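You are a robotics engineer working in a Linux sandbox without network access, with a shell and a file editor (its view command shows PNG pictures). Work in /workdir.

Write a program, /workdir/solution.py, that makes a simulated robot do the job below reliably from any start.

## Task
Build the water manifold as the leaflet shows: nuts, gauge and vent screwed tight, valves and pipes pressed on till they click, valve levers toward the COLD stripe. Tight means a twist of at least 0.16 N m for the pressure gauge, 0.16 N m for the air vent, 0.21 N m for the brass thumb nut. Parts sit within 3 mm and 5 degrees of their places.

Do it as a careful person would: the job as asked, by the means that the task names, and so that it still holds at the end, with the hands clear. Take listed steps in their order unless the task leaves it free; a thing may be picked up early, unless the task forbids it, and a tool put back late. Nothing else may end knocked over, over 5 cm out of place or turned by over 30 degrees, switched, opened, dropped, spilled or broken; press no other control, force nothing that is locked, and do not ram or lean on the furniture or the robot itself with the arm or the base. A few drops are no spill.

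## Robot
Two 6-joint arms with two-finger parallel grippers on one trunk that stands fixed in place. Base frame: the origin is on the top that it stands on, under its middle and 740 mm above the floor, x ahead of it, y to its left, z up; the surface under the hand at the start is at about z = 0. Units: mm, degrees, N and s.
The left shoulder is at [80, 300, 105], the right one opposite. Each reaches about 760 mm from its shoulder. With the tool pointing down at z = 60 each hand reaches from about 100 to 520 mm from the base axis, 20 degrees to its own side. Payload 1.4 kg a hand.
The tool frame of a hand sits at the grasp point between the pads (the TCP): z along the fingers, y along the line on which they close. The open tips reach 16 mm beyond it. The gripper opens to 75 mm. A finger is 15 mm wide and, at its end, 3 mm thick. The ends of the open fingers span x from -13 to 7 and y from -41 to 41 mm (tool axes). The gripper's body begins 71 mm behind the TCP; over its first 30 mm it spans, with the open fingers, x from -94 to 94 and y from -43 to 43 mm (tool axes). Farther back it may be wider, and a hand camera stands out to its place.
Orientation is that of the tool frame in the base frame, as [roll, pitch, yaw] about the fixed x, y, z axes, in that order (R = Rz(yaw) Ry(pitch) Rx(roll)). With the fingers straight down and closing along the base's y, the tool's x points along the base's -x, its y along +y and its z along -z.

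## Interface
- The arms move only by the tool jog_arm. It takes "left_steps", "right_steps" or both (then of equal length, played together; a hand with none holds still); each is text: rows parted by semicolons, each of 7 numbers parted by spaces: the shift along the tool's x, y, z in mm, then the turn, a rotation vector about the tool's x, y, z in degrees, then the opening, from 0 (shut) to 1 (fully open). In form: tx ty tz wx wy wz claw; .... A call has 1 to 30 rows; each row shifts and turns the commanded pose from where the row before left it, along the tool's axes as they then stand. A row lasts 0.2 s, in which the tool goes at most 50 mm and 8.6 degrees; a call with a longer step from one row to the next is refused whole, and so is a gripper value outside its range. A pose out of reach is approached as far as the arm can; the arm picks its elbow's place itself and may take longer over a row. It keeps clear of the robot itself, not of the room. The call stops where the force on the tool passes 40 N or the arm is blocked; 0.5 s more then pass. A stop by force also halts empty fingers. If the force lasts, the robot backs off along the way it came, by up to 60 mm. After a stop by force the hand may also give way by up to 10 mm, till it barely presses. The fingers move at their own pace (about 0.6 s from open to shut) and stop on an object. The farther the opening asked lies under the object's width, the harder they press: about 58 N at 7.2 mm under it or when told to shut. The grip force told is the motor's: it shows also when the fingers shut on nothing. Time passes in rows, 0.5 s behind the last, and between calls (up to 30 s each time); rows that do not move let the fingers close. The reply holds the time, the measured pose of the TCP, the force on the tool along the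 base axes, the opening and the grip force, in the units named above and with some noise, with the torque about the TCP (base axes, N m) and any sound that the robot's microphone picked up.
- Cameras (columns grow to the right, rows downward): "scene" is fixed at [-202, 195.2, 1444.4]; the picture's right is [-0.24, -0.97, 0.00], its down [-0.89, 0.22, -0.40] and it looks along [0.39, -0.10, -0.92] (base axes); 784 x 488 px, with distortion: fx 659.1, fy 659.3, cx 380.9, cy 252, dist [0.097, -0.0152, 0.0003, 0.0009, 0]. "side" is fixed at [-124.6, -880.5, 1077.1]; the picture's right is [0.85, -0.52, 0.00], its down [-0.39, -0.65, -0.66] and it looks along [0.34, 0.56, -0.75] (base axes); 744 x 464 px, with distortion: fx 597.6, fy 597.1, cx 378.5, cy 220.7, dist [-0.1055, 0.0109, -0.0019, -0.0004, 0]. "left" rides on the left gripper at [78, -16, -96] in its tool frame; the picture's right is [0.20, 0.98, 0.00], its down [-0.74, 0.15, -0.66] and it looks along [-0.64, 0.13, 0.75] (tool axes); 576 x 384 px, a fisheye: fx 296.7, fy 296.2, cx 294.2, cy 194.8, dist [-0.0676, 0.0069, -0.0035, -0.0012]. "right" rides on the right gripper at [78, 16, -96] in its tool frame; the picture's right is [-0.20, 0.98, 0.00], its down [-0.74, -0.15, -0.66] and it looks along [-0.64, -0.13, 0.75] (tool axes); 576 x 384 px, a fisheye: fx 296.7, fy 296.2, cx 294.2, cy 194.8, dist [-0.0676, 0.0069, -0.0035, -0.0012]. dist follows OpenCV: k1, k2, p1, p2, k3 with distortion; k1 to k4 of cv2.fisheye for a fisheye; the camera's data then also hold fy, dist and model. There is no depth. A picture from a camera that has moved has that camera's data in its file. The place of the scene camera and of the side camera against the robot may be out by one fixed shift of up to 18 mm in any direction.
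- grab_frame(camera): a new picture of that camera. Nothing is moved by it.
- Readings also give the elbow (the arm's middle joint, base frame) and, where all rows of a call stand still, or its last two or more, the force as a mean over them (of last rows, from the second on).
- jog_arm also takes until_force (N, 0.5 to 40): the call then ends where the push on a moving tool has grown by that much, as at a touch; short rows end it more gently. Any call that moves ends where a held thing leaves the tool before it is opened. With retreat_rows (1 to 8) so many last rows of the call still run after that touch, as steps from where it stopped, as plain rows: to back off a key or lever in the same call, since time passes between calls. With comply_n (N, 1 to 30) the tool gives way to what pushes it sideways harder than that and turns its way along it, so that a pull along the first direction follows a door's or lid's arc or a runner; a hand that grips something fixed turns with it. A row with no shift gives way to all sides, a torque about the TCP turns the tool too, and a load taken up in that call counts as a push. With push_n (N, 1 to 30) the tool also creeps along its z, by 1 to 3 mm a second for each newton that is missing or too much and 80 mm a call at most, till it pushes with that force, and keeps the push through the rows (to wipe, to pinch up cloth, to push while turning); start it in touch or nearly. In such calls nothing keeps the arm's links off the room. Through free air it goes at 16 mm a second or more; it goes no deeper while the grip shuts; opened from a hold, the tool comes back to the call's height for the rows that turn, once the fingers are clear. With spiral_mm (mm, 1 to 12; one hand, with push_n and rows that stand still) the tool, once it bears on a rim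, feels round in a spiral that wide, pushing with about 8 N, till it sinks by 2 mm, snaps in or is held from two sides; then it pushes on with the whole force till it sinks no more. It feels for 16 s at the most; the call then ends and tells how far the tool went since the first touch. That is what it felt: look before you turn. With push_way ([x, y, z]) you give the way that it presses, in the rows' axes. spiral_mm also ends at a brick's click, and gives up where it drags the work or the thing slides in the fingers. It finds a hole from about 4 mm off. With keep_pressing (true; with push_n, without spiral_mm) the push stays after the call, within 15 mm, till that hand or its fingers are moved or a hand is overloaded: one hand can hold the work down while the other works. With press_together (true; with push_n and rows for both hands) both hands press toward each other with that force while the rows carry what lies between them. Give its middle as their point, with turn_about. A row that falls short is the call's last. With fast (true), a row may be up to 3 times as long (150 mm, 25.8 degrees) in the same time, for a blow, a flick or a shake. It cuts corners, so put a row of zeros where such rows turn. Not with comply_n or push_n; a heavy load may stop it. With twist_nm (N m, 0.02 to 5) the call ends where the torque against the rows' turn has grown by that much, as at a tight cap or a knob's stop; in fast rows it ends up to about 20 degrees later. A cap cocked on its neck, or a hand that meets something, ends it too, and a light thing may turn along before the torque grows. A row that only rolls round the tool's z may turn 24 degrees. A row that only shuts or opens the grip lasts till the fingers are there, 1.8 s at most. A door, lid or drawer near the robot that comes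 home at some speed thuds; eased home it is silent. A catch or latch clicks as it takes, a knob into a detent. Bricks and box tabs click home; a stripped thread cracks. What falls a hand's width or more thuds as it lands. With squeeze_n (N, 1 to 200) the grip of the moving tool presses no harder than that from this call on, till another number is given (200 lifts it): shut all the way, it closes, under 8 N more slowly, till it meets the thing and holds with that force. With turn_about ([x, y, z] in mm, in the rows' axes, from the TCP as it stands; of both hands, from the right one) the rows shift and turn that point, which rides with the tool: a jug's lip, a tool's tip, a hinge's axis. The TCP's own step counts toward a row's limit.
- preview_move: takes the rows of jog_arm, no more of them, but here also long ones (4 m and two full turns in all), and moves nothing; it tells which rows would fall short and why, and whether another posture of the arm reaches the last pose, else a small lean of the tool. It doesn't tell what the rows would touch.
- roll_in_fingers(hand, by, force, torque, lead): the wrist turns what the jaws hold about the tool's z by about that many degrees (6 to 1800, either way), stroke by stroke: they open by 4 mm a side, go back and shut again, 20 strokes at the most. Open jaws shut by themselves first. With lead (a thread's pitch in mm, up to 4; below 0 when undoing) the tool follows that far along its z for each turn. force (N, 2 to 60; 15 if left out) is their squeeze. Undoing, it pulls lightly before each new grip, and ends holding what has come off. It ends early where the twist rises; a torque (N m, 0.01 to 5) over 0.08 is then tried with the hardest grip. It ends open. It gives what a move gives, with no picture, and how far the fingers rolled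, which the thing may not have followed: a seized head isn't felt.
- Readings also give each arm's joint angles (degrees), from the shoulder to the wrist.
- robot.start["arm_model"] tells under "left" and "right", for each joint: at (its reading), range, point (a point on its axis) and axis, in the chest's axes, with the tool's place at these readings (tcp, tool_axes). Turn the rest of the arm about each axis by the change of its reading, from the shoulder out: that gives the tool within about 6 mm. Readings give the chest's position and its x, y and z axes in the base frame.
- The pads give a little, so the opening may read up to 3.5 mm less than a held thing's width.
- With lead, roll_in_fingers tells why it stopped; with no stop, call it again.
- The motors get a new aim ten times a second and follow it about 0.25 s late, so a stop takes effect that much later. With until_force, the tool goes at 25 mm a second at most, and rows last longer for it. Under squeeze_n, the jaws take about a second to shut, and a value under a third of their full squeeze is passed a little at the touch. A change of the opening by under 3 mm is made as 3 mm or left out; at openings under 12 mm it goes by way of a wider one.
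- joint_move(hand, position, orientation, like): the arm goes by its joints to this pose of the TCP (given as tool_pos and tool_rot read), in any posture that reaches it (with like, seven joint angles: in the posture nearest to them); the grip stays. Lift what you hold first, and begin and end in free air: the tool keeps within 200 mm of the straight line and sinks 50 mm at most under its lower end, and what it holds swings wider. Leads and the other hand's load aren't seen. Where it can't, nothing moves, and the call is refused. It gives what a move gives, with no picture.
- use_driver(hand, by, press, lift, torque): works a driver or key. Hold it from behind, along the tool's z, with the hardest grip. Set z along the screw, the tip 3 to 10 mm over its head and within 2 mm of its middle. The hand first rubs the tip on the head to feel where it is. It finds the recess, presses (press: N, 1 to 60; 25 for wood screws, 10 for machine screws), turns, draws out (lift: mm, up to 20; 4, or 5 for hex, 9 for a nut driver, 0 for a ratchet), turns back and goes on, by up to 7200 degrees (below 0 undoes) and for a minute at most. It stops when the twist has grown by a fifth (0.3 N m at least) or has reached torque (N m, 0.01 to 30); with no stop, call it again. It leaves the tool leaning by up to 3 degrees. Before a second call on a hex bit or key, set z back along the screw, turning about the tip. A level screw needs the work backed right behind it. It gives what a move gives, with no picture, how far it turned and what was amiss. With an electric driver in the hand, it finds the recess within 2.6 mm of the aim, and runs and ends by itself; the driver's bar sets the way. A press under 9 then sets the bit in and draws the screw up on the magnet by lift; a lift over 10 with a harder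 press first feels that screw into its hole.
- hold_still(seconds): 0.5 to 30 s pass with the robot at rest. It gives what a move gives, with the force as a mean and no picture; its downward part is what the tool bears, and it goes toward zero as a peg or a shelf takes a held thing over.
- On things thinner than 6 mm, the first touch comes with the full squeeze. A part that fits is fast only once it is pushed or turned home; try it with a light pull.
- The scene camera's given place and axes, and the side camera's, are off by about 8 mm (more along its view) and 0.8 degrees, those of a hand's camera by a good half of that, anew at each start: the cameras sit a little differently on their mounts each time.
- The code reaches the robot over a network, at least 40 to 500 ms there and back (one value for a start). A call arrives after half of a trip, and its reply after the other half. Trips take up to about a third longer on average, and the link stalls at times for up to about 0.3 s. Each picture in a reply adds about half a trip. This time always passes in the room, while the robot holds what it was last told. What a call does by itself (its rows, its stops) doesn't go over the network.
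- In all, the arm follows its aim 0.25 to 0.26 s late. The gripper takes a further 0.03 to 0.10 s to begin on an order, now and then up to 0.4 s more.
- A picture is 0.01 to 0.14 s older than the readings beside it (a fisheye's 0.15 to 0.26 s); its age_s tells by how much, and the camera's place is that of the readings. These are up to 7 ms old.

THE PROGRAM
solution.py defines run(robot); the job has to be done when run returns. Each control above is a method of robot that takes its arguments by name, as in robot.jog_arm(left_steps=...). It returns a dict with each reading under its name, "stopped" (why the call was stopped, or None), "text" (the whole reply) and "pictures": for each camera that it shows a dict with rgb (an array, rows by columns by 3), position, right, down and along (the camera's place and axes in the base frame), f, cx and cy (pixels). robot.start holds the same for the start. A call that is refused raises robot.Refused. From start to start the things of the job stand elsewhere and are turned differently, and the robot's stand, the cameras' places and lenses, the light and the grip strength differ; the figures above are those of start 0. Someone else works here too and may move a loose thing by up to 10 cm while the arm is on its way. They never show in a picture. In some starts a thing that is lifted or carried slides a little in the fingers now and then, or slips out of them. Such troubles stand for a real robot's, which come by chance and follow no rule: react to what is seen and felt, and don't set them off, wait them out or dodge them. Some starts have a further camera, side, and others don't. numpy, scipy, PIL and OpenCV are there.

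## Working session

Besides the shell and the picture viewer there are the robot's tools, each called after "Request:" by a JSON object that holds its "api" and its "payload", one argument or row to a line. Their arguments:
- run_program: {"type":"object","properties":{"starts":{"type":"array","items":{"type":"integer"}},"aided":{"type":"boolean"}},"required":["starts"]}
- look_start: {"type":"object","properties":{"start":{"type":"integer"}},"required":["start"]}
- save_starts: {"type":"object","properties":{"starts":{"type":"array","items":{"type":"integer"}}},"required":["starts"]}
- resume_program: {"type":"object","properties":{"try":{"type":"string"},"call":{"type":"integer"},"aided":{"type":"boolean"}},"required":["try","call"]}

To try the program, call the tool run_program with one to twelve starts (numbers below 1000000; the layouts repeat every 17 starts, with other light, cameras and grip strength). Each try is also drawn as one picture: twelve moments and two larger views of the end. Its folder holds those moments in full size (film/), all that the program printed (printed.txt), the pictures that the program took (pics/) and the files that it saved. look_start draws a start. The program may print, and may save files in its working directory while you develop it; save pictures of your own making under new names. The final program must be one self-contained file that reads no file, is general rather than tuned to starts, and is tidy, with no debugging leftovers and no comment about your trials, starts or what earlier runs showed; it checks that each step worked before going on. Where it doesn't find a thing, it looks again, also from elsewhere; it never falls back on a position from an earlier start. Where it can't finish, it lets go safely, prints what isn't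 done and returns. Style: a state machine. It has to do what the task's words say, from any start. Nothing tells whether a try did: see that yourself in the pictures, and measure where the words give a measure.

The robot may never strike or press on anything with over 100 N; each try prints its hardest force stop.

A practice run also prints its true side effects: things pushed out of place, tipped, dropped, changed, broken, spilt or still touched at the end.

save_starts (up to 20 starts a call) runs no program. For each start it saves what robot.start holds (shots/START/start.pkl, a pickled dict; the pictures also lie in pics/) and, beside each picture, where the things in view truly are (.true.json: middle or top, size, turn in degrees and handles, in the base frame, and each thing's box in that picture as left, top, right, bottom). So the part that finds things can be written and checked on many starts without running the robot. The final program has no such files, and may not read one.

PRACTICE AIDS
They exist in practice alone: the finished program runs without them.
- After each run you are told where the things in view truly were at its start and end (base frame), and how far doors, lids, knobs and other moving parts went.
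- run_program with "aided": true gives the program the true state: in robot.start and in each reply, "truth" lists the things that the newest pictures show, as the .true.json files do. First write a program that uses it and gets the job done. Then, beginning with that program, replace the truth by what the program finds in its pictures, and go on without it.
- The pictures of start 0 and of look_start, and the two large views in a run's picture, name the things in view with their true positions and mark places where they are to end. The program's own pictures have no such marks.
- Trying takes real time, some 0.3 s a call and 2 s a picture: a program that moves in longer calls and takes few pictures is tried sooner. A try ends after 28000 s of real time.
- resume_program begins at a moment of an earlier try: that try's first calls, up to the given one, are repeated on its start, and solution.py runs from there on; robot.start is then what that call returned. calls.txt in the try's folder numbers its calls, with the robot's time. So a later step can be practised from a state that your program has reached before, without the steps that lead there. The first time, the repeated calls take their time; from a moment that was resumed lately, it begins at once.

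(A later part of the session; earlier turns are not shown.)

```bash
cd /workdir; ls; wc -l src/*; cat src/12_machine.py
```

```text
build.py
dev
exp
off
old
pics
runs
shots
solution.py
src
start0
tools
v
   125 src/01_geometry.py
   125 src/02_arm.py
   347 src/03_vision.py
   241 src/04_parts.py
   182 src/05_terrain.py
   314 src/06_hand.py
   221 src/07_recognition.py
   371 src/08_bench.py
   320 src/09_planning.py
   239 src/10_skills.py
   256 src/11_joints.py
   379 src/12_machine.py
  3120 total


# ------------------------------------------------------------------------- the state machine

MOST_SETBACKS, MOST_ROBOT_SECONDS, MOST_REAL_SECONDS = 16, 4300.0, 25000.0
KNOWN_FLOOR, MOST_SKEW, MOST_MISSES, MOST_DRAGS = 48.0, 2.4, 3, 4
EASY_RANGE, GRIP_RANGE = 560.0, 635.0


class State(enum.Enum):
    RISE = "take the hands up"
    CHART = "chart the table with the fixed camera"
    SURVEY = "find the plate"
    CALIBRATE = "look at the plate from all round, to learn where the arms and cameras truly are"
    CHOOSE = "choose the next step of the leaflet and a part for it"
    SEARCH = "look where missing parts may lie"
    INSPECT = "look closely at the chosen part"
    DRAG = "draw the chosen part nearer, if it lies too far for a grip"
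    PICK = "take the chosen part"
    CARRY = "take the held part toward its seat, or to a stop on the table for another grip"
    ENTER = "bring the held part onto its seat"
    CHECK = "see that the part is on its seat"
    FASTEN = "screw or press a placed part home"
    ALIGN = "turn a valve's lever to where it belongs"
    RELOCATE = "find the plate again"
    RECOVER = "take stock after a setback"
    FINISH = "put down what is held, take the hands away and tell what is not done"
    END = "nothing more to do"


class Job:
    """Each state is run by the method of its name, which returns the next state."""

    def __init__(self, robot):
        self.robot, self.crew, self.began = robot, Fitter(robot), time.monotonic()
        self.bench = self.crew.bench
        self.troubles = (Setback, robot.Refused, ValueError, IndexError, cv2.error)
        self.step = self.part = self.route = self.stroke = self.groping = self.attempt = self.calibration = None
        self.overviews, self.shots, self.inspected = [], [], set()
        self.shown_plate, self.charted = None, False
        self.setbacks = self.searches = self.plans = self.picks = self.misses = self.drags = 0

    def run(self):
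        state = State.RISE
        while state is not State.END:
            try:
                state = getattr(self, state.name.lower())()
            except self.troubles as trouble:
                print(f"Setback in state {state.name}: {trouble}")
                self.setbacks += 1
                state = State.RELOCATE if isinstance(trouble, Astray) else State.RECOVER
            if state is not State.END and self.exhausted():
                state = State.FINISH

    def exhausted(self):
        return (self.setbacks > MOST_SETBACKS or time.monotonic() - self.began > MOST_REAL_SECONDS
                or self.crew.busy.reply["time_s"] > MOST_ROBOT_SECONDS)

    def nearest_hands(self, place):
        return sorted(self.crew.hands,
                      key=lambda hand: norm(place - shoulder(hand.side)) - 60 * (hand is self.crew.busy))

    def rise(self):
        crew = self.crew
        self.overviews = [crew.overview(self.robot.start["pictures"]["scene"])]
        for hand in crew.hands:
            hand.follow([hand.q, raised(hand.q, 35), PARKED], lambda postures: True)
        return State.CHART

    def chart(self):
        crew, self.charted = self.crew, True
        self.overviews.append(crew.overview(self.robot.grab_frame(camera="scene")["pictures"]["scene"]))
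        for view in self.overviews:
            self.bench.chart.note(view, [], 5.0)
        self.bench.plate = self.shown_plate = spot_plate(self.overviews)
        return State.CHOOSE

    def survey(self):
        hand = self.crew.go_exploring()
        if hand is None:
            return self.search_anew()
        view = self.crew.look(hand)
        self.bench.chart.note(view, [])
        self.bench.plate = spot_plate([view])
        return State.CHOOSE

    def calibrate(self):
        crew, bench, centre = self.crew, self.bench, self.bench.plate[:3, 3]
        hand, *later = [hand for hand in self.nearest_hands(centre) if not hand.calibrated]
        shots, good = [], 0
        for bearing in np.arange(-90, 151, 60) + 25 * self.setbacks:
            if crew.go_and_face([hand], centre, (260, 340, 450), 25, bearing):
                shots.append((hand, hand.picture(), hand.q, hand.slack))
        hand.find_mount([shot[1] for shot in shots])
        if later:
            bench.plate = spot_plate(crew.view_of(*shot) for shot in shots[::2])
            if bench.plate is None:
                raise Setback("the plate is not where it seemed to be")
            self.calibration = Calibration(crew.hands, bench.plate)
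        for shot in shots:
            view = crew.view_of(*shot)
            found = fit_plate(view, PLATE.solids, self.calibration.plate)
            good += found.score > 0.66 and self.calibration.update(hand, *shot[2:], view, found)
        if good < 2 and self.setbacks < 2:
            raise Setback(f"the {hand.name} camera does not make out the plate")
        bench.plate, hand.calibrated = self.calibration.plate, True
        self.shots += shots
        if not later:
            self.chart_anew()
        return State.CHOOSE

    def chart_anew(self):
        """Goes through all pictures so far again, now that it is known from where they were taken."""
        bench = self.bench
        bench.chart = Chart()
        for view in self.overviews:
            if self.shown_plate is not None and gap(self.shown_plate, bench.plate)[0] < 60:
                view.pose = shift(*(bench.plate - self.shown_plate)[:3, 3]) @ view.pose
            bench.chart.note(view, bench.built(), 5.0)
        for shot in self.shots:
            bench.absorb(self.crew.view_of(*shot), 520)
        self.overviews, self.shots, self.setbacks = [], [], 0

    def choose(self):
        bench, todo = self.bench, [step for step in self.bench.steps if not step.done]
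        if not self.charted:
            return State.CHART
        if bench.plate is None:
            return State.SURVEY
        if not all(hand.calibrated for hand in self.crew.hands):
            return State.CALIBRATE
        if not todo:
            return State.FINISH
        step = min(todo, key=lambda step: (step.panel, not step.placed, step.failures // 3,
                                           step.kind is VENT, -norm((bench.plate @ step.seat)[:2, 3])))
        self.step, self.picks = step, self.picks * (step is self.step)
        if step.placed:
            return State.CHECK if step.fast else State.FASTEN
        self.part = min(bench.parts(step.kind), default=None, key=lambda part: (
            part.failures // 2, not bench.on_plate(part), shoulder_range(part.centre) - 200 * part.quality))
        if self.crew.floor > KNOWN_FLOOR and any(bench.lacking(other.kind, SURE) > 0 for other in todo):
            return State.SEARCH
        self.crew.floor = KNOWN_FLOOR
        return State.SEARCH if bench.lacking(step.kind) > 0 else self.fetch()

    def fetch(self):
        part = self.part
        return State.PICK if part.quality >= SURE and part.kind.radius < 100 and not part.failures else State.INSPECT

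    def search(self):
        bench, hand = self.bench, self.crew.go_exploring()
        if hand is not None:
            bench.absorb(self.crew.look(hand), 560)
            return State.CHOOSE
        self.crew.floor = KNOWN_FLOOR
        if self.part is not None and (self.part.quality > 0 or not self.part.failures):
            return self.fetch()
        self.part = next((part for part in bench.loose if part not in self.inspected and part.failures < 2
                          and (part.quality < SURE or bench.lacking(part.kind) < 0)), None)
        return self.search_anew() if self.part is None else State.INSPECT

    def search_anew(self):
        self.searches += 1
        self.bench.chart.interest = 1.0 * in_workspace(CHART)
        if self.step is not None:
            self.bench.dropped.add(self.step.kind)
        return State.CHOOSE if self.searches < 7 else State.FINISH

    def inspect(self):
        crew, bench, part = self.crew, self.bench, self.part
        size = 60 * (part.kind.radius > 100 or part.hole is not None)
        hand = crew.go_and_face(self.nearest_hands(part.centre), part.centre, size + np.array([200, 250, 320, 400]),
                                15 + 12 * (part.failures % 2), 110 * part.failures if part.failures else None)
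        if hand is not None and part in bench.absorb(crew.look(hand), 470):
            self.inspected.add(part)
            return State.PICK if part.kind is self.step.kind else State.CHOOSE
        if part not in bench.loose:
            return State.CHOOSE
        if part.failures % 3 == 2 and not part.hole:
            bench.lose(part)
        raise Setback(f"the {part.kind.name} is not made out")

    def drag(self):
        self.drags += 1
        self.inspected.discard(self.part)
        self.crew.drag(*self.stroke)
        return State.INSPECT

    def plan_drag(self, part):
        """The hand, the part and the tool poses for drawing a far part nearer, or None."""
        if part.kind not in SMALL_KINDS or shoulder_range(part.centre) < EASY_RANGE or self.drags >= MOST_DRAGS:
            return None
        hand = min(self.crew.hands, key=lambda hand: norm(part.centre - shoulder(hand.side)))
        tools = drag_stroke(self.bench, hand.arm, part)
        return None if tools is None else (hand, part, tools)

    def pick(self):
        crew, bench, part, kind = self.crew, self.bench, self.part, self.part.kind
        bench.find_top(part)
        bench.leeway = 0.0
        self.route = Route(bench, crew.hands, part, self.step, bold=part.failures > 2)
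        self.stroke = self.plan_drag(part)
        too_far = self.stroke and shoulder_range(part.centre) > GRIP_RANGE - 30 * part.failures
        plan = None if too_far else self.route.pick(crew.busy)
        if plan is None and part not in self.inspected:
            return State.INSPECT
        if plan is None and self.stroke:
            return State.DRAG
        if plan is None and kind.radius < 100 and (part.failures > 3 or bench.on_plate(part)):
            plan = self.route.pinch()
        if plan is None:
            raise Setback(f"there is no way to grip the {kind.name}")
        hand, aligned = plan.hand, part.pose @ plan.symmetry
        planned = part.askew(plan.skew) @ plan.symmetry @ plan.hold
        self.attempt = hand, planned
        crew.go_above(hand, hovering(hand.arm, planned, top_of(kind, part.pose)),
                      widest_opening(self.route.terrains[hand], planned, plan.width))
        seen = part in bench.absorb(crew.look(hand), 240)
        if part not in bench.loose:
            return State.CHOOSE
        if not seen and part not in self.inspected:
            return State.INSPECT
        part.turn_toward(aligned, kind.symmetries)
        tool, terrain = part.askew(plan.skew) @ plan.hold, self.route.terrain(hand)
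        cramped = pose_costs(terrain, lifted(tool, np.arange(3.0)), plan.width - np.array([0, 2, 3]), 0.0,
                             draw_of(part) - 3).min() >= NEVER
        if cramped or max(gap(tool, planned)) > (16 if self.plans % 5 < 2 else 30):
            self.inspected.add(part)
            self.plans += 1
            if self.plans % 5 == 0:
                raise Setback(f"no planned grip fits the {kind.name}")
            return State.PICK
        self.picks, self.plans = self.picks + 1, 0
        if self.picks % 8 == 0:
            raise Setback(f"the {kind.name} gets no nearer to its seat")
        self.inspected.discard(part)
        crew.take(part, plan, terrain)
        self.groping, self.attempt, self.misses = None, None, MOST_MISSES * plan.makeshift
        return State.CARRY

    def carry(self):
        crew, hold, step = self.crew, self.crew.hold, self.step
        crew.look(hold.hand)
        unclear = hold.score < 0.3 and self.picks < 3
        stop, symmetry = self.route.put(hold.hand, hold.grasp, hold.width, self.misses < MOST_MISSES and not unclear)
        if symmetry is None:
            crew.let_go()
            raise Setback(f"there is no place to put the {step.kind.name}")
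        hold.grasp = hold.grasp @ inv(symmetry)
        if stop is None:
            return State.ENTER
        self.attempt = hold.hand, hold.tool_for(stop[0])
        crew.set_down(*stop)
        self.attempt = None
        return State.PICK if hold.part.quality >= SURE and not unclear else State.INSPECT

    def enter(self):
        crew, hold, step, joint = self.crew, self.crew.hold, self.step, self.step.joint
        self.misses += 1
        if joint.way == "screw":
            crew.face_thread(step)
        before, tool = hold.grasp, hold.tool_for(self.bench.plate @ step.seat)
        self.attempt = hold.hand, tool
        crew.go_above(hold.hand, leaned(hold.hand.arm, shift(z=joint.entry + 6) @ tool))
        view = crew.look(hold.hand)
        seat, (slid, swung) = crew.sight_seat(view, step), gap(before, hold.grasp)
        if slid > 4 or swung > 6:
            self.groping = self.attempt = None
            return State.CARRY
        if self.groping is None or slid > 1.5:
            self.groping = Groping(joint.play, seat[:3, 3] - view.eye)
        for _ in range(4):
            felt = crew.peck(joint, seat, self.groping)
            if felt is not None:
                if {"lay": crew.lay, "press": crew.press, "screw": crew.screw_on}[joint.way](step, felt):
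                    step.placed, self.attempt = True, None
                    crew.release([step])
                    return State.CHECK
                crew.back_off(joint, hold.tool_for(felt))
        self.attempt = None
        raise Setback(f"the {step.kind.name} does not go onto its seat")

    def check(self):
        bench, step = self.bench, self.step
        sighting, off = self.crew.see_placed(step)
        if sighting.refuted and sighting.fit.score < 0.45:
            step.placed, step.fast, step.turned, step.fastenings, self.part = False, False, 0.0, 0, None
            bench.drop(step.kind, sighting.centre)
            raise Setback(f"the {step.kind.name} is not on its seat")
        if not step.fast:
            return State.FASTEN
        step.skew = off[5] * (step.kind in VALVES.values())
        if abs(step.skew) > MOST_SKEW + 1.5 * (step.fastenings > 2) and step.fastenings < 7:
            return State.ALIGN
        return self.tick_off()

    def fasten(self):
        step = self.step
        step.fastenings += 1
        if step.fastenings > 3:
            return self.tick_off()
        (self.crew.screw_down if step.joint.way == "screw" else self.crew.thumb)(step)
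        return State.CHECK

    def align(self):
        self.step.fastenings += 1
        self.crew.align(self.step)
        return State.CHECK

    def tick_off(self):
        bench, step = self.bench, self.step
        step.done, self.crew.plate_confirmed, self.part = True, False, None
        self.setbacks = self.searches = self.picks = self.drags = 0
        for hand in self.crew.hands:
            hand.arm.wariness = 0.0
        if all(other.placed for other in bench.steps if other.kind is step.kind):
            for surplus in bench.parts(step.kind):
                bench.lose(surplus)
        return State.CHOOSE

    def relocate(self):
        crew, bench, centre = self.crew, self.bench, self.bench.plate[:3, 3]
        hands = [crew.hold.hand] if crew.hold else self.nearest_hands(centre)
        hand = crew.go_and_face(hands, centre, (360, 430, 500), 25, 70 * (self.setbacks - 1))
        if hand is None:
            raise Setback("no camera gets a view of the plate")
        view = crew.look(hand)
        found = max((fit_plate(view, bench.assembly(), T) for T in (bench.plate, spot_plate([view])) if T is not None),
                    key=lambda each: each.score)
        if found.score < 0.42:
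            raise Astray("the plate is not made out")
        bench.plate, crew.plate_confirmed = levelled(found.pose), True
        return State.RECOVER

    def recover(self):
        crew, bench, hold = self.crew, self.bench, self.crew.hold
        for failed in (self.step, self.part):
            if failed is not None:
                failed.failures += 1
        bench.mishaps += [self.attempt] * (self.attempt is not None)
        self.attempt = None
        if hold is not None:
            hold.hand.play([hold.hand.aim], rest=True)
            if not hold.empty:
                self.route = Route(bench, crew.hands, hold.part, self.step)
                return State.CARRY
            bench.drop(hold.part.kind, hold.pose[:3, 3])
            crew.hold, self.picks = None, 0
            hold.hand.carry(0.0, np.zeros(3))
        if crew.busy.opening == 0:
            crew.busy.relax()
            crew.busy.set_opening(opening_for(crew.busy.width, 15))
        return State.CHOOSE

    def finish(self):
        crew = self.crew
        for action in (self.put_away, crew.let_go, *(functools.partial(crew.park, hand) for hand in crew.hands)):
            try:
                action()
            except self.troubles as trouble:
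                print(f"Setback while clearing up: {trouble}")
        undone = [step for step in self.bench.steps if step.flaw]
        for step in undone:
            print(f"Not done: the {step.kind.name} of panel {step.panel} is not {step.flaw}.")
        if not undone:
            print("The manifold is built.")
        return State.END

    def put_away(self):
        hold = self.crew.hold
        if hold is not None and not hold.empty:
            stop, symmetry = self.route.put(hold.hand, hold.grasp, hold.width, seat_allowed=False)
            if stop is not None:
                hold.grasp = hold.grasp @ inv(symmetry)
                self.crew.set_down(*stop)


def run(robot):
    Job(robot).run()
```

```bash
cd /workdir; cat src/11_joints.py
```

```text
# ------------------------------------------------------------------------- making the joints

OFFSETS = grid(*[np.arange(-6, 6.1, 0.5)] * 2)
PRESSES, THUMB_PRESSES = (22.0, 29.0, 36.0), (26.0, 34.0, 50.0)
LEVER_YAWS = np.arange(-70, 71, 10)
LONGEST_STROKE, TRIAL_STROKE, RUNNING_TWIST, ALIGN_LOSS = 205.0, 56.0, 0.3, 1.5


class Groping:
    """Where a hole may lie about the place at which it was seen, given where a part has not gone in."""

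    def __init__(self, play, sight):
        along = OFFSETS @ unit(sight[:2])
        spread = (along / 1.5) ** 2 + (norm(OFFSETS) ** 2 - along ** 2) / 1.1 ** 2
        self.play, self.chances = play, (1 + spread / 4) ** -3.0

    def best(self):
        return OFFSETS[(sigmoid((self.play - norm(OFFSETS[:, None] - OFFSETS)) / 0.45) @ self.chances).argmax()]

    def missed(self, offset):
        self.chances *= 1 - 0.85 * sigmoid((self.play - norm(OFFSETS - offset)) / 0.35)


class Fitter(Crew):
    """A crew that can bring parts onto their seats and make them fast."""

    def sight_seat(self, view, step):
        """A step's seat as a close view has it, which is what counts for the hand that took the view."""
        bench = self.bench
        found = fit(view, bench.assembly([step]), bench.plate, belief(bench.plate, (3, 3, 1.5), (0.3, 0.3, 0.8)),
                    [part.body for part in bench.loose], (12, 7, 4, 2, 2))
        if found.score < 0.36:
            if not self.plate_confirmed:
                raise Astray("the plate is not where it was")
            return bench.plate @ step.seat
        bench.plate = levelled(bench.plate @ twist(0.4 * untwist(inv(bench.plate) @ found.pose)))
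        if step.carrier is None:
            return found.pose @ step.seat
        kind, carrier = step.carrier.kind, found.pose @ step.carrier.seat
        prior = belief(carrier, (0.5, 0.5, 0.15), (0.1, 0.1, 2.0 if kind.radius < 50 else 0.15))
        rest = [(bench.assembly([step, step.carrier]), found.pose)]
        refined = fit(view, kind.solids, carrier, prior, rest, (5, 3, 2))
        return (refined.pose if refined.score > 0.4 else carrier) @ inv(step.carrier.seat) @ step.seat

    def see_placed(self, step):
        """What the busy hand's camera makes of a placed part, and how far off it is. A valve may be turned."""
        view = self.look(self.busy)
        pose, evidence = self.sight_seat(view, step) @ shift(z=step.rise), Evidence(view)
        fits = [fit(view, step.kind.solids, T, belief(T, (1.5, 1.5, 3.0), (1.0, 1.0, 4.0)), self.bench.bodies([step]),
                    (8, 5, 3, 2)) for T in pose @ turn("z", LEVER_YAWS if step.kind in VALVES.values() else [0])]
        sighting = max((Sighting(evidence, step.kind, found) for found in fits), key=lambda each: each.worth)
        return sighting, untwist(inv(pose) @ sighting.pose)

    def foot(self, seat):
        """Where the held part's foot is, from its seat along the world's axes."""
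        return (self.hold.pose - seat)[:3, 3]

    def peck(self, joint, seat, groping):
        """Tries once to lower the held part onto its seat. Returns the seat as felt, or None."""
        hand, offset = self.hold.hand, groping.best()
        tool = shift(*offset) @ self.hold.tool_for(seat)
        hand.settle(shift(z=joint.entry + 3) @ tool, 1.2)
        hand.glide(shift(z=joint.probe) @ tool, 3.5)
        foot = self.foot(seat)
        groping.missed(foot[:2])
        if foot[2] < joint.caught and norm(foot[:2] - offset) < joint.play + 4:
            return shift(*foot[:2]) @ seat
        self.back_off(joint, tool)
        return None

    def back_off(self, joint, tool):
        self.hold.hand.glide(leaned(self.hold.hand.arm, shift(z=joint.entry + 8) @ tool), 6)

    def lay(self, step, seat):
        """Lowers a part that is in its guides all the way. Tells whether it stays on its seat."""
        self.hold.hand.glide(shift(z=-2) @ self.hold.tool_for(seat @ shift(step.joint.bias)), 5)
        step.fast = self.foot(seat)[2] < 8
        return step.fast

    def bear_down(self, hand, point, forces, slipped):
        """Presses harder and harder at a point of the tool until something clicks, and tells whether it did."""
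        clicks, last = hand.clicks, 4.0
        for force in forces:
            stopped = hand.exert(-UP * np.linspace(last, force, 5)[1:, None], point)
            last = force
            if stopped or hand.clicks > clicks or slipped():
                break
        if not stopped:
            hand.exert(-UP * np.linspace(last, 0, 3)[1:, None], point)
        return hand.clicks > clicks

    def press(self, step, seat):
        """Presses the held part home, or leaves that to the fingertips if the hand leans too much for it.

        A valve that slides all the way and does not click is upside down.
        """
        hold, hand, clicks = self.hold, self.hold.hand, self.hold.hand.clicks
        hand.glide(shift(z=1) @ hold.tool_for(seat), 4)
        step.fast, slack = hand.clicks > clicks, self.foot(seat)[2] < 3.5 and not step.kind.round
        if step.fast or tilt_of(hand.tool) > 26:
            return True
        point = apply(hold.grasp, step.kind.middle * UP)
        step.fast = self.bear_down(hand, point, PRESSES, lambda: self.foot(seat)[2] < -11)
        if slack and not step.fast:
            self.back_off(step.joint, hold.tool_for(seat))
            hold.grasp = hold.grasp @ step.kind.over
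            hold.part.turn_by(step.kind.over)
            raise Setback(f"the {step.kind.name} is upside down")
        return True

    def face_thread(self, step):
        """Turns the held part's frame to where the longest first stroke begins."""
        hold, seat = self.hold, self.bench.plate @ step.seat @ shift(z=step.rise)
        start, span = longest_arc(self.terrain(hold.hand), seat, inv(hold.grasp), hold.width,
                                  top_of(step.kind, seat), step.joint.entry + 6 - step.rise)
        hold.grasp, hold.span = hold.grasp @ turn("z", -start), np.clip(span, 10, LONGEST_STROKE)

    def screw_on(self, step, seat):
        """Gives the held part its first turn, and tells by a light pull whether the thread has taken it."""
        hold, hand = self.hold, self.hold.hand
        turns = np.linspace(0, hold.span, int(hold.span / 8) + 2)
        hand.sweep(hold.tool_for(shift(z=step.rise) @ seat @ turn("z", -turns)), 3.0)
        before = hand.tool
        if hold.span > 140:
            hand.glide(leaned(hand.arm, shift(z=6.5) @ before), 3)
            if hand.tool[2, 3] - before[2, 3] > 3.8:
                hand.glide(leaned(hand.arm, shift(z=step.joint.entry + 8 - step.rise) @ before), 6)
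                raise Setback(f"the thread has not taken the {step.kind.name}")
        step.turned = hold.span
        return True

    def face_step(self, hand, step, above, opening):
        """Goes above a placed part with empty fingers, and returns its seat as seen from there."""
        self.go_above(hand, above, opening)
        seat = self.sight_seat(self.look(hand), step)
        hand.opening = opening
        return seat

    def come_over(self, step, holds, widths, height, extra_costs, opening=None, yaws=(0,)):
        """Brings empty fingers to a height over the hold that suits a placed part best at all these yaws.

        Returns the hand, its pose for that hold at the first yaw, and the hold.
        """
        tools = self.bench.plate @ step.seat @ turn("z", yaws)[:, None] @ holds
        terrains = [self.terrain(hand, [step]) for hand in self.hands]
        costs = np.array([pose_costs(terrain, lifted(tools, GRIP_SLACK), widths, 0.0, height).max(0) + extra_costs
                          + 3 * (hand is not self.busy) for hand, terrain in zip(self.hands, terrains)])
        if costs.min() >= NEVER:
            raise Setback(f"no finger gets to the {step.kind.name}")
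        k, best = np.unravel_index(costs.argmin(), costs.shape)
        if opening is None:
            opening = min(widest_opening(terrains[k], tool, widths[best]) for tool in tools[:, best])
        seat = self.face_step(self.hands[k], step, shift(z=height) @ tools[0, best], opening)
        tool = seat @ turn("z", yaws[0]) @ holds[best]
        self.hands[k].settle(shift(z=height) @ tool, 1.5)
        return self.hands[k], tool, holds[best]

    def thumb(self, step):
        """Presses a placed part home from above with the fingertips, which stay apart over a valve's bore."""
        yaw, tilt = grid(range(0, 360, 15), (0, 8, 16, 24, 32)).T
        holds = shift(z=step.kind.top) @ turn("z", yaw) @ turn("y", 180 - tilt) @ shift(*-FINGERTIP)
        height, opening = step.joint.entry + 4, 0 if step.kind.round else 14
        hand, tool, _ = self.come_over(step, holds, opening, height, tilt / 6, opening)
        clicks = hand.clicks
        hand.glide(tool, 4)
        step.fast = hand.clicks > clicks or self.bear_down(hand, FINGERTIP, THUMB_PRESSES, lambda: False)
        hand.set_opening(0)
        hand.glide(shift(z=height) @ tool, 8, rest=True)
        hand.set_opening(opening_for(30, WIDE_GAP))

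    def align(self, step):
        """Turns a valve on its stub until its lever points straight at the cold stripe."""
        kind = step.kind
        yaws = np.linspace(step.skew, -np.sign(step.skew) * ALIGN_LOSS, 6 + int(abs(step.skew) / 8))
        costs = np.where(tilt_of(kind.grips) < 21, 2 * (kind.widths - kind.widths[0]), NEVER)
        hand, tool, hold = self.come_over(step, kind.grips, kind.widths, 34.0, costs, yaws=yaws)
        opening = hand.opening
        try:
            if not hand.glide(tool):
                hand.set_opening(0)
                start, centre = hand.tool, apply(hand.tool @ inv(hold), 44 * UP)
                hand.sweep(np.array([turned_about(centre, (yaw - step.skew) * UP) @ start for yaw in yaws]))
        finally:
            self.withdraw(hand, opening, hovering(hand.arm, hand.tool, top_of(kind, self.bench.plate @ step.seat)))

    def best_strokes(self, step):
        """The hand and the hold that turn a placed part the farthest at a stroke, and that arc."""
        kind, options = step.kind, []
        seat = self.bench.plate @ step.seat @ shift(z=GRIP_SLACK)
        for hand in self.hands:
            terrain = self.terrain(hand, [step])
            for hold, width in zip(kind.grips, kind.widths):
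                if tilt_of(hold) < 21:
                    start, span = longest_arc(terrain, seat, hold, width, top_of(kind, seat) + step.rise, step.rise)
                    span = min(span, LONGEST_STROKE)
                    merit = span - 3 * tilt_of(hold) + 10 * (hand is self.busy)
                    options += [(merit, hand, turn("z", start) @ hold, width, span)] * bool(span >= 30)
        if not options:
            raise Setback(f"no hand can turn the {kind.name}")
        return max(options, key=lambda option: option[0])[1:]

    def screw_down(self, step):
        """Runs a placed part down its thread, stroke by stroke, until it withstands the twist time and again.

        The reckoned torque is noisy, so a stall counts for less while the thread has not had its full turns.
        Fingers that go on for long after those are slipping on a tight part.
        """
        hand, hold, width, span = self.best_strokes(step)
        terrain, joint = self.terrain(hand, [step]), step.joint

        def tools(seat, turns):
            return shift(z=step.rise) @ seat @ turn("z", -turns) @ hold

        def above(tool):
            return hovering(hand.arm, tool, top_of(step.kind, seat) + step.rise)

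        seat, stalls = self.bench.plate @ step.seat, 0
        opening = min(widest_opening(terrain, lifted(tool, GRIP_SLACK), width)
                      for tool in tools(seat, np.linspace(0, span, 24)))
        seen = self.face_step(hand, step, above(tools(seat, 0.0)), opening)
        seat = shift(z=1) @ seen
        hand.settle(above(tools(seat, 0.0)), 1.8)
        try:
            hand.glide(tools(seat, 0.0))
            for _ in range(int(max(joint.degrees - step.turned, 0) / span) + 26):
                arc = min(span, joint.degrees - 25 - step.turned)
                trial = stalls > 0 or arc < 30
                angles = np.linspace(0, min(span, TRIAL_STROKE), 28) if trial else np.linspace(0, arc, int(arc / 8) + 2)
                twist_nm = joint.twist if trial else RUNNING_TWIST
                reached, stalled = self.stroke(hand, tools(seat, angles), twist_nm, trial)
                if abs(hand.width - width) > 5:
                    raise Setback(f"the {step.kind.name} is not between the fingers")
                step.turned, stalls = step.turned + reached, (stalls + 1) * stalled
                beyond, felt = step.turned - joint.degrees, hand.tool @ inv(hold)
                step.fast = beyond > 420 or beyond > -25 and stalls >= 4 or beyond > -400 and stalls >= 8
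                if step.fast:
                    break
                drift = np.r_[0.35 * (felt - seat)[:2, 3], 0.5 * (step.rise - (felt - seen)[2, 3])]
                if not stalled and norm(drift[:2]) < 1.4:
                    seat = shift(*np.clip((seat - seen)[:3, 3] + drift, (-4, -4, -2), 4)) @ seen
                hand.opening = opening
                hand.sweep(tools(seat, np.r_[np.linspace(max(reached, 8), 6, int(reached / 15) + 2), 2, 0]), fast=True)
        finally:
            self.withdraw(hand, opening, above(hand.tool))

    @staticmethod
    def stroke(hand, tools, twist_nm, with_care):
        """Shuts the fingers and turns them through poses. Returns how far they got, and whether they stalled."""
        hand.opening = 0
        if with_care:
            hand.set_opening(0)
        stopped = hand.sweep(tools, 2.0, twist_nm=twist_nm) or ""
        first, middle, now = (heading(T[:3, 1]) for T in (tools[0], tools[len(tools) // 2], hand.tool))
        return max(wrap(first - middle) + wrap(middle - now), 0), "torque" in stopped or "twist" in stopped
```

```bash
cd /workdir; cat src/10_skills.py
```

```text
# ------------------------------------------------------------------- moving, looking, gripping

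SLIDES = np.array([twist([x, 0, z, 0, angle, 0])
                   for x, z, angle in grid(range(-9, 10, 3), range(-6, 16, 3), range(-24, 25, 6))])


@dataclass
class Hold:
    """A part between the fingers of a hand, with its pose in the tool's frame and how well it shows.

    Until it has been seen there, it may also sit in one of the poses maybe.
    """
    hand: Hand
    part: Part
    grasp: np.ndarray
    width: float
    score: float = 1.0
    span: float = 0.0
    maybe: tuple = ()

    @property
    def pose(self):
        return self.hand.tool @ self.grasp

    @property
    def empty(self):
        return self.hand.width < 0.5 * self.width

    def tool_for(self, pose):
        return pose @ inv(self.grasp)


class Crew:
    """Both hands at the bench. Only one is busy at a time, while the other waits high up."""

    def __init__(self, robot):
        self.robot, self.bench = robot, Bench()
        self.hands = [Hand(robot, name) for name in SIDE]
        self.busy, self.hold, self.floor = self.hands[0], None, 130.0
        self.chance, self.plate_confirmed = np.random.default_rng(0), False

    def other(self, hand):
        return self.hands[hand is self.hands[0]]

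    def terrain(self, hand, without=()):
        return Terrain(self.bench.heights(without), hand.arm, self.floor)

    def load(self, hand):
        return apply(self.hold.grasp, self.hold.part.kind.hull) if self.hold and self.hold.hand is hand else None

    def go(self, hand, q, opening=None):
        """Takes an arm to a posture by a free way, where its fingers are to have the given opening.

        An arm that has been waiting is anchored first, since any stop changes the commanded poses of both.
        """
        if q is not PARKED:
            self.park(self.other(hand))
            if hand is not self.busy:
                hand.anchor()
            self.busy = hand
        terrain, load = self.terrain(hand), self.load(hand)
        if opening is not None and (terrain.admits(hand.q[None], opening, NEAR)[0] or opening < hand.opening):
            hand.opening = opening
        width = round(hand.width) if load is not None else hand.opening
        path = find_path(terrain, hand.q, q, width, load)
        if path is None:
            raise Setback(f"the {hand.name} arm has no free way")
        hand.follow(path, lambda postures: terrain.admits(postures, width, ROOMY, load), 80 if load is None else 42)
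        if opening is not None and hand.opening != opening:
            hand.set_opening(opening)

    def park(self, hand):
        if np.abs(hand.q - PARKED).max() > 8:
            self.go(hand, PARKED)

    def go_above(self, hand, tool, opening=None):
        """Goes to just short of a pose that is to be reached with a run-up. Empty fingers open fully if they can."""
        q = hand.joints_for(tool, -1.0) - DOWNWARD * FRICTION_LEAD * RUN_UP[0]
        q = np.clip(q, LIMITS[:, 0] + 1.5, LIMITS[:, 1] - 1.5)
        if opening is not None and self.terrain(hand).admits(q[None], FULL_OPENING, NEAR)[0]:
            opening = FULL_OPENING
        self.go(hand, q, opening)

    def go_and_face(self, hands, target, distances, steepness, bearing=None):
        """Points the camera of the first of these hands that can at a target, and returns that hand."""
        heights = self.bench.heights()
        for distance, hand in itertools.product(distances, hands):
            q, steep = viewpoints(hand.arm, target, distance)
            load, terrain = self.load(hand), Terrain(heights, hand.arm, self.floor)
            ok = terrain.admits(q, FULL_OPENING, WIDE, load) & (hand.arm.room(q) > 4) & (steep < 62)
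            if ok.any():
                q, eyes = q[ok], (hand.arm.frames(q[ok])[-1] @ hand.mount)[:, :3, 3]
                sight = target + unit(eyes - target)[:, None] * np.arange(40, 160, 10)[:, None]
                cost = (8 * np.abs(steep[ok] - steepness) + 0.1 * travel_cost(q, hand.q)
                        + 400 * (heights[cells(sight[..., :2])] > sight[..., 2]).any(1)
                        + 120 * ~terrain.admits(q, FULL_OPENING, ROOMY, load))
                if bearing is not None:
                    cost += 4 * np.abs(wrap(heading(target - eyes) - heading(target - shoulder(hand.side)) - bearing))
                for posture in q[np.argsort(cost)][:12:4]:
                    if find_path(terrain, hand.q, posture, FULL_OPENING, load) is not None:
                        self.go(hand, posture, FULL_OPENING if load is None else None)
                        return hand
        return None

    def go_exploring(self):
        """Takes a camera to where it sees most of what is of interest. Returns its hand, if there is any such."""
        chart, heights, best = self.bench.chart, self.bench.heights(), (1.2, None, None)
        interest = cv2.blur(chart.interest * (heights[::CHART_STEP, ::CHART_STEP] < 170), (4, 4))[::4, ::4]
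        points, weights = CHART[::4, ::4][interest > 0.04], interest[interest > 0.04] ** 1.5
        for hand in self.hands if len(points) else ():
            q = np.vstack([self.chance.uniform([-110, -40, 30, 0, 30, -115], [110, 50, 140, 86, 150, 115], (2500, 6)),
                           viewpoints(hand.arm, points[weights.argmax()], 300)[0][::3]])
            q = q[Terrain(heights, hand.arm, self.floor).admits(q, FULL_OPENING, ROOMY)][-900:]
            if len(q):
                gains = hand.coverage(q, points) @ weights
                gains /= 1 + travel_cost(q, hand.q) / 3000 + 0.5 * (hand is not self.busy)
                best = max(best, (gains.max(), hand, q[gains.argmax()]), key=lambda option: option[0])
        _, hand, q = best
        if hand is not None:
            chart.interest *= 1 - 0.5 * np.vstack([hand.coverage(q[None], row) for row in CHART])
            self.go(hand, q, FULL_OPENING)
        return hand

    def overview(self, picture):
        """The view of the fixed camera, in which the robot is left out."""
        view = View(picture, given_pose(picture), wood_tone([picture["rgb"]]))
        view.cover = [(STAND, np.eye(4))] + [body for hand in self.hands for body in arm_bodies(hand.side, hand.q)]
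        return view

    def view_of(self, hand, picture, q, slack):
        view = hand.view_of(picture, q, slack)
        view.cover += [(STAND, np.eye(4)), *arm_bodies(-hand.side, PARKED)]
        return view

    def look(self, hand):
        """A new view from a hand's camera, in which a part that the hand holds has been found anew."""
        view = self.view_of(hand, hand.picture(), hand.q, hand.slack)
        if self.load(hand) is not None:
            self.feel(view)
            view.cover.append((self.hold.part.kind.solids, self.hold.pose))
        return view

    def feel(self, view):
        """Measures how the held part sits between the fingers, where it may have slid."""
        hold, kind, tool = self.hold, self.hold.part.kind, self.hold.hand.tool
        if hold.empty:
            raise Setback(f"the {kind.name} has slipped out")
        others = self.bench.bodies()

        def fitted(pose):
            lever = np.eye(6)
            lever[:3, 3:] = np.radians(np.cross(np.eye(3), apply(inv(pose), tool[:3, 3])).T)
            prior = lever.T @ belief(pose, (2.0, 0.6, 2.0), (1.5, 2.0, 1.5 if kind.radius > 50 else 3.0), tool) @ lever
            return fit(view, kind.solids, pose, prior, others, (12, 7, 4, 2, 2))

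        found = max((fitted(tool @ grasp) for grasp in (hold.grasp, *hold.maybe)), key=lambda each: each.score)
        if found.score < min(hold.score - 0.08, 0.55):
            poses = tool @ SLIDES @ hold.grasp
            votes = Evidence(view).weigh(kind, poses)[0][:, 0]
            slid = max((fitted(pose) for pose in poses[np.argsort(-votes)[:9:3]]), key=lambda each: each.score)
            found = slid if slid.score > found.score + 0.08 else found
        hold.grasp, hold.score, hold.maybe = inv(tool) @ found.pose, found.score, ()

    def take(self, part, plan, terrain):
        """From just above a part, goes down, shuts the fingers on it and lifts it."""
        kind, hand, width = part.kind, plan.hand, plan.width
        planned = part.askew(plan.skew) @ plan.hold
        tool, above = shift(z=-part.sunk) @ planned, hovering(hand.arm, planned, top_of(kind, part.pose))
        hand.opening = widest_opening(terrain, planned, width)
        hand.settle(above, 2.0)
        stopped = hand.glide(tool) or hand.tool[2, 3] - tool[2, 3] > 3 and hand.glide(tool)
        blocked = bool(stopped) or hand.tool[2, 3] - tool[2, 3] > 5
        off = untwist(inv(hand.tool) @ tool) * [1, 0, 1, 0, 1, 0]
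        if not blocked:
            hand.set_opening(0)
        if blocked or not -5 < hand.width - width < 4 + 3 * plan.makeshift:
            part.quality = 0.0
            self.withdraw(hand, widest_opening(terrain, planned, max(width, hand.width * (not blocked))), above)
            raise Setback(f"the fingers did not get hold of the {kind.name}")
        self.bench.loose.remove(part)
        self.hold = Hold(hand, part, twist(off) @ inv(plan.hold), hand.width)
        self.hold.maybe = (twist(off) @ inv(planned) @ part.pose,) if plan.skew.any() else ()
        hand.carry(kind.weight, apply(self.hold.grasp, kind.middle))
        clear = lifted(tool, draw_of(part)) if part.hole else above
        part.hole, part.handled = None, True
        if hand.glide(clear, 12, rest=True):
            raise Setback(f"the {kind.name} does not come up")

    def drag(self, hand, part, tools):
        """Draws a part along with shut fingers that run through these poses."""
        before, after = leaned(hand.arm, shift(z=top_of(part.kind, part.pose) + 12) @ tools[[0, -1]])
        self.go(hand, hand.joints_for(before, 0.0), 0)
        part.move(shift(*0.85 * (tools[-1] - tools[0])[:3, 3]) @ part.pose, 0.0)
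        part.handled = True
        if not hand.glide(tools[0], 6):
            hand.sweep(tools, 2.0)
        hand.glide(after, rest=True)

    def withdraw(self, hand, opening, above):
        """Opens the fingers gently and lifts them clear."""
        hand.relax()
        hand.set_opening(opening)
        hand.carry(0.0, np.zeros(3))
        hand.glide(above, 10, rest=True)

    def release(self, without=()):
        """Lets go of the held part where it is."""
        hand, kind, width, pose = self.hold.hand, self.hold.part.kind, self.hold.width, self.hold.pose
        self.hold = None
        opening = widest_opening(self.terrain(hand, without), lifted(hand.tool, GRIP_SLACK), width)
        self.withdraw(hand, opening, hovering(hand.arm, hand.tool, top_of(kind, pose)))

    def let_go(self):
        """Lowers a part that is still held onto whatever is under it, and opens the fingers."""
        if self.hold is not None:
            hand, part = self.hold.hand, self.hold.part
            points = apply(self.hold.pose, part.kind.hull)
            fall = (points[:, 2] - self.bench.heights()[cells(points[:, :2])]).min()
            with contextlib.suppress(Setback):
                hand.glide(shift(z=-max(fall, 0)) @ hand.tool, 10)
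            part.move(self.hold.pose, 0.0)
            self.bench.loose.append(part)
            self.release([part])

    def set_down(self, pose, rest):
        """Takes the held part to a pose on the table, after a look that the place is free, and lets go."""
        hold, hand, part = self.hold, self.hold.hand, self.hold.part
        self.go_above(hand, leaned(hand.arm, lifted(hold.tool_for(pose), 12)))
        self.bench.absorb(self.look(hand), 260)
        if grown(self.bench.heights(), 8)[cells(apply(pose, part.kind.hull)[:, :2])].max() > 1:
            raise Setback(f"the place for the {part.kind.name} is not free")
        hand.settle(lifted(hold.tool_for(pose), 7), 4.5)
        hand.glide(lifted(hold.tool_for(pose), -1.5), 4)
        stays = np.allclose(pose, rest)
        part.move(shift(*(hold.pose - pose)[:2, 3]) @ rest, SURE if stays else 0.0)
        self.bench.loose.append(part)
        self.release([part])
```

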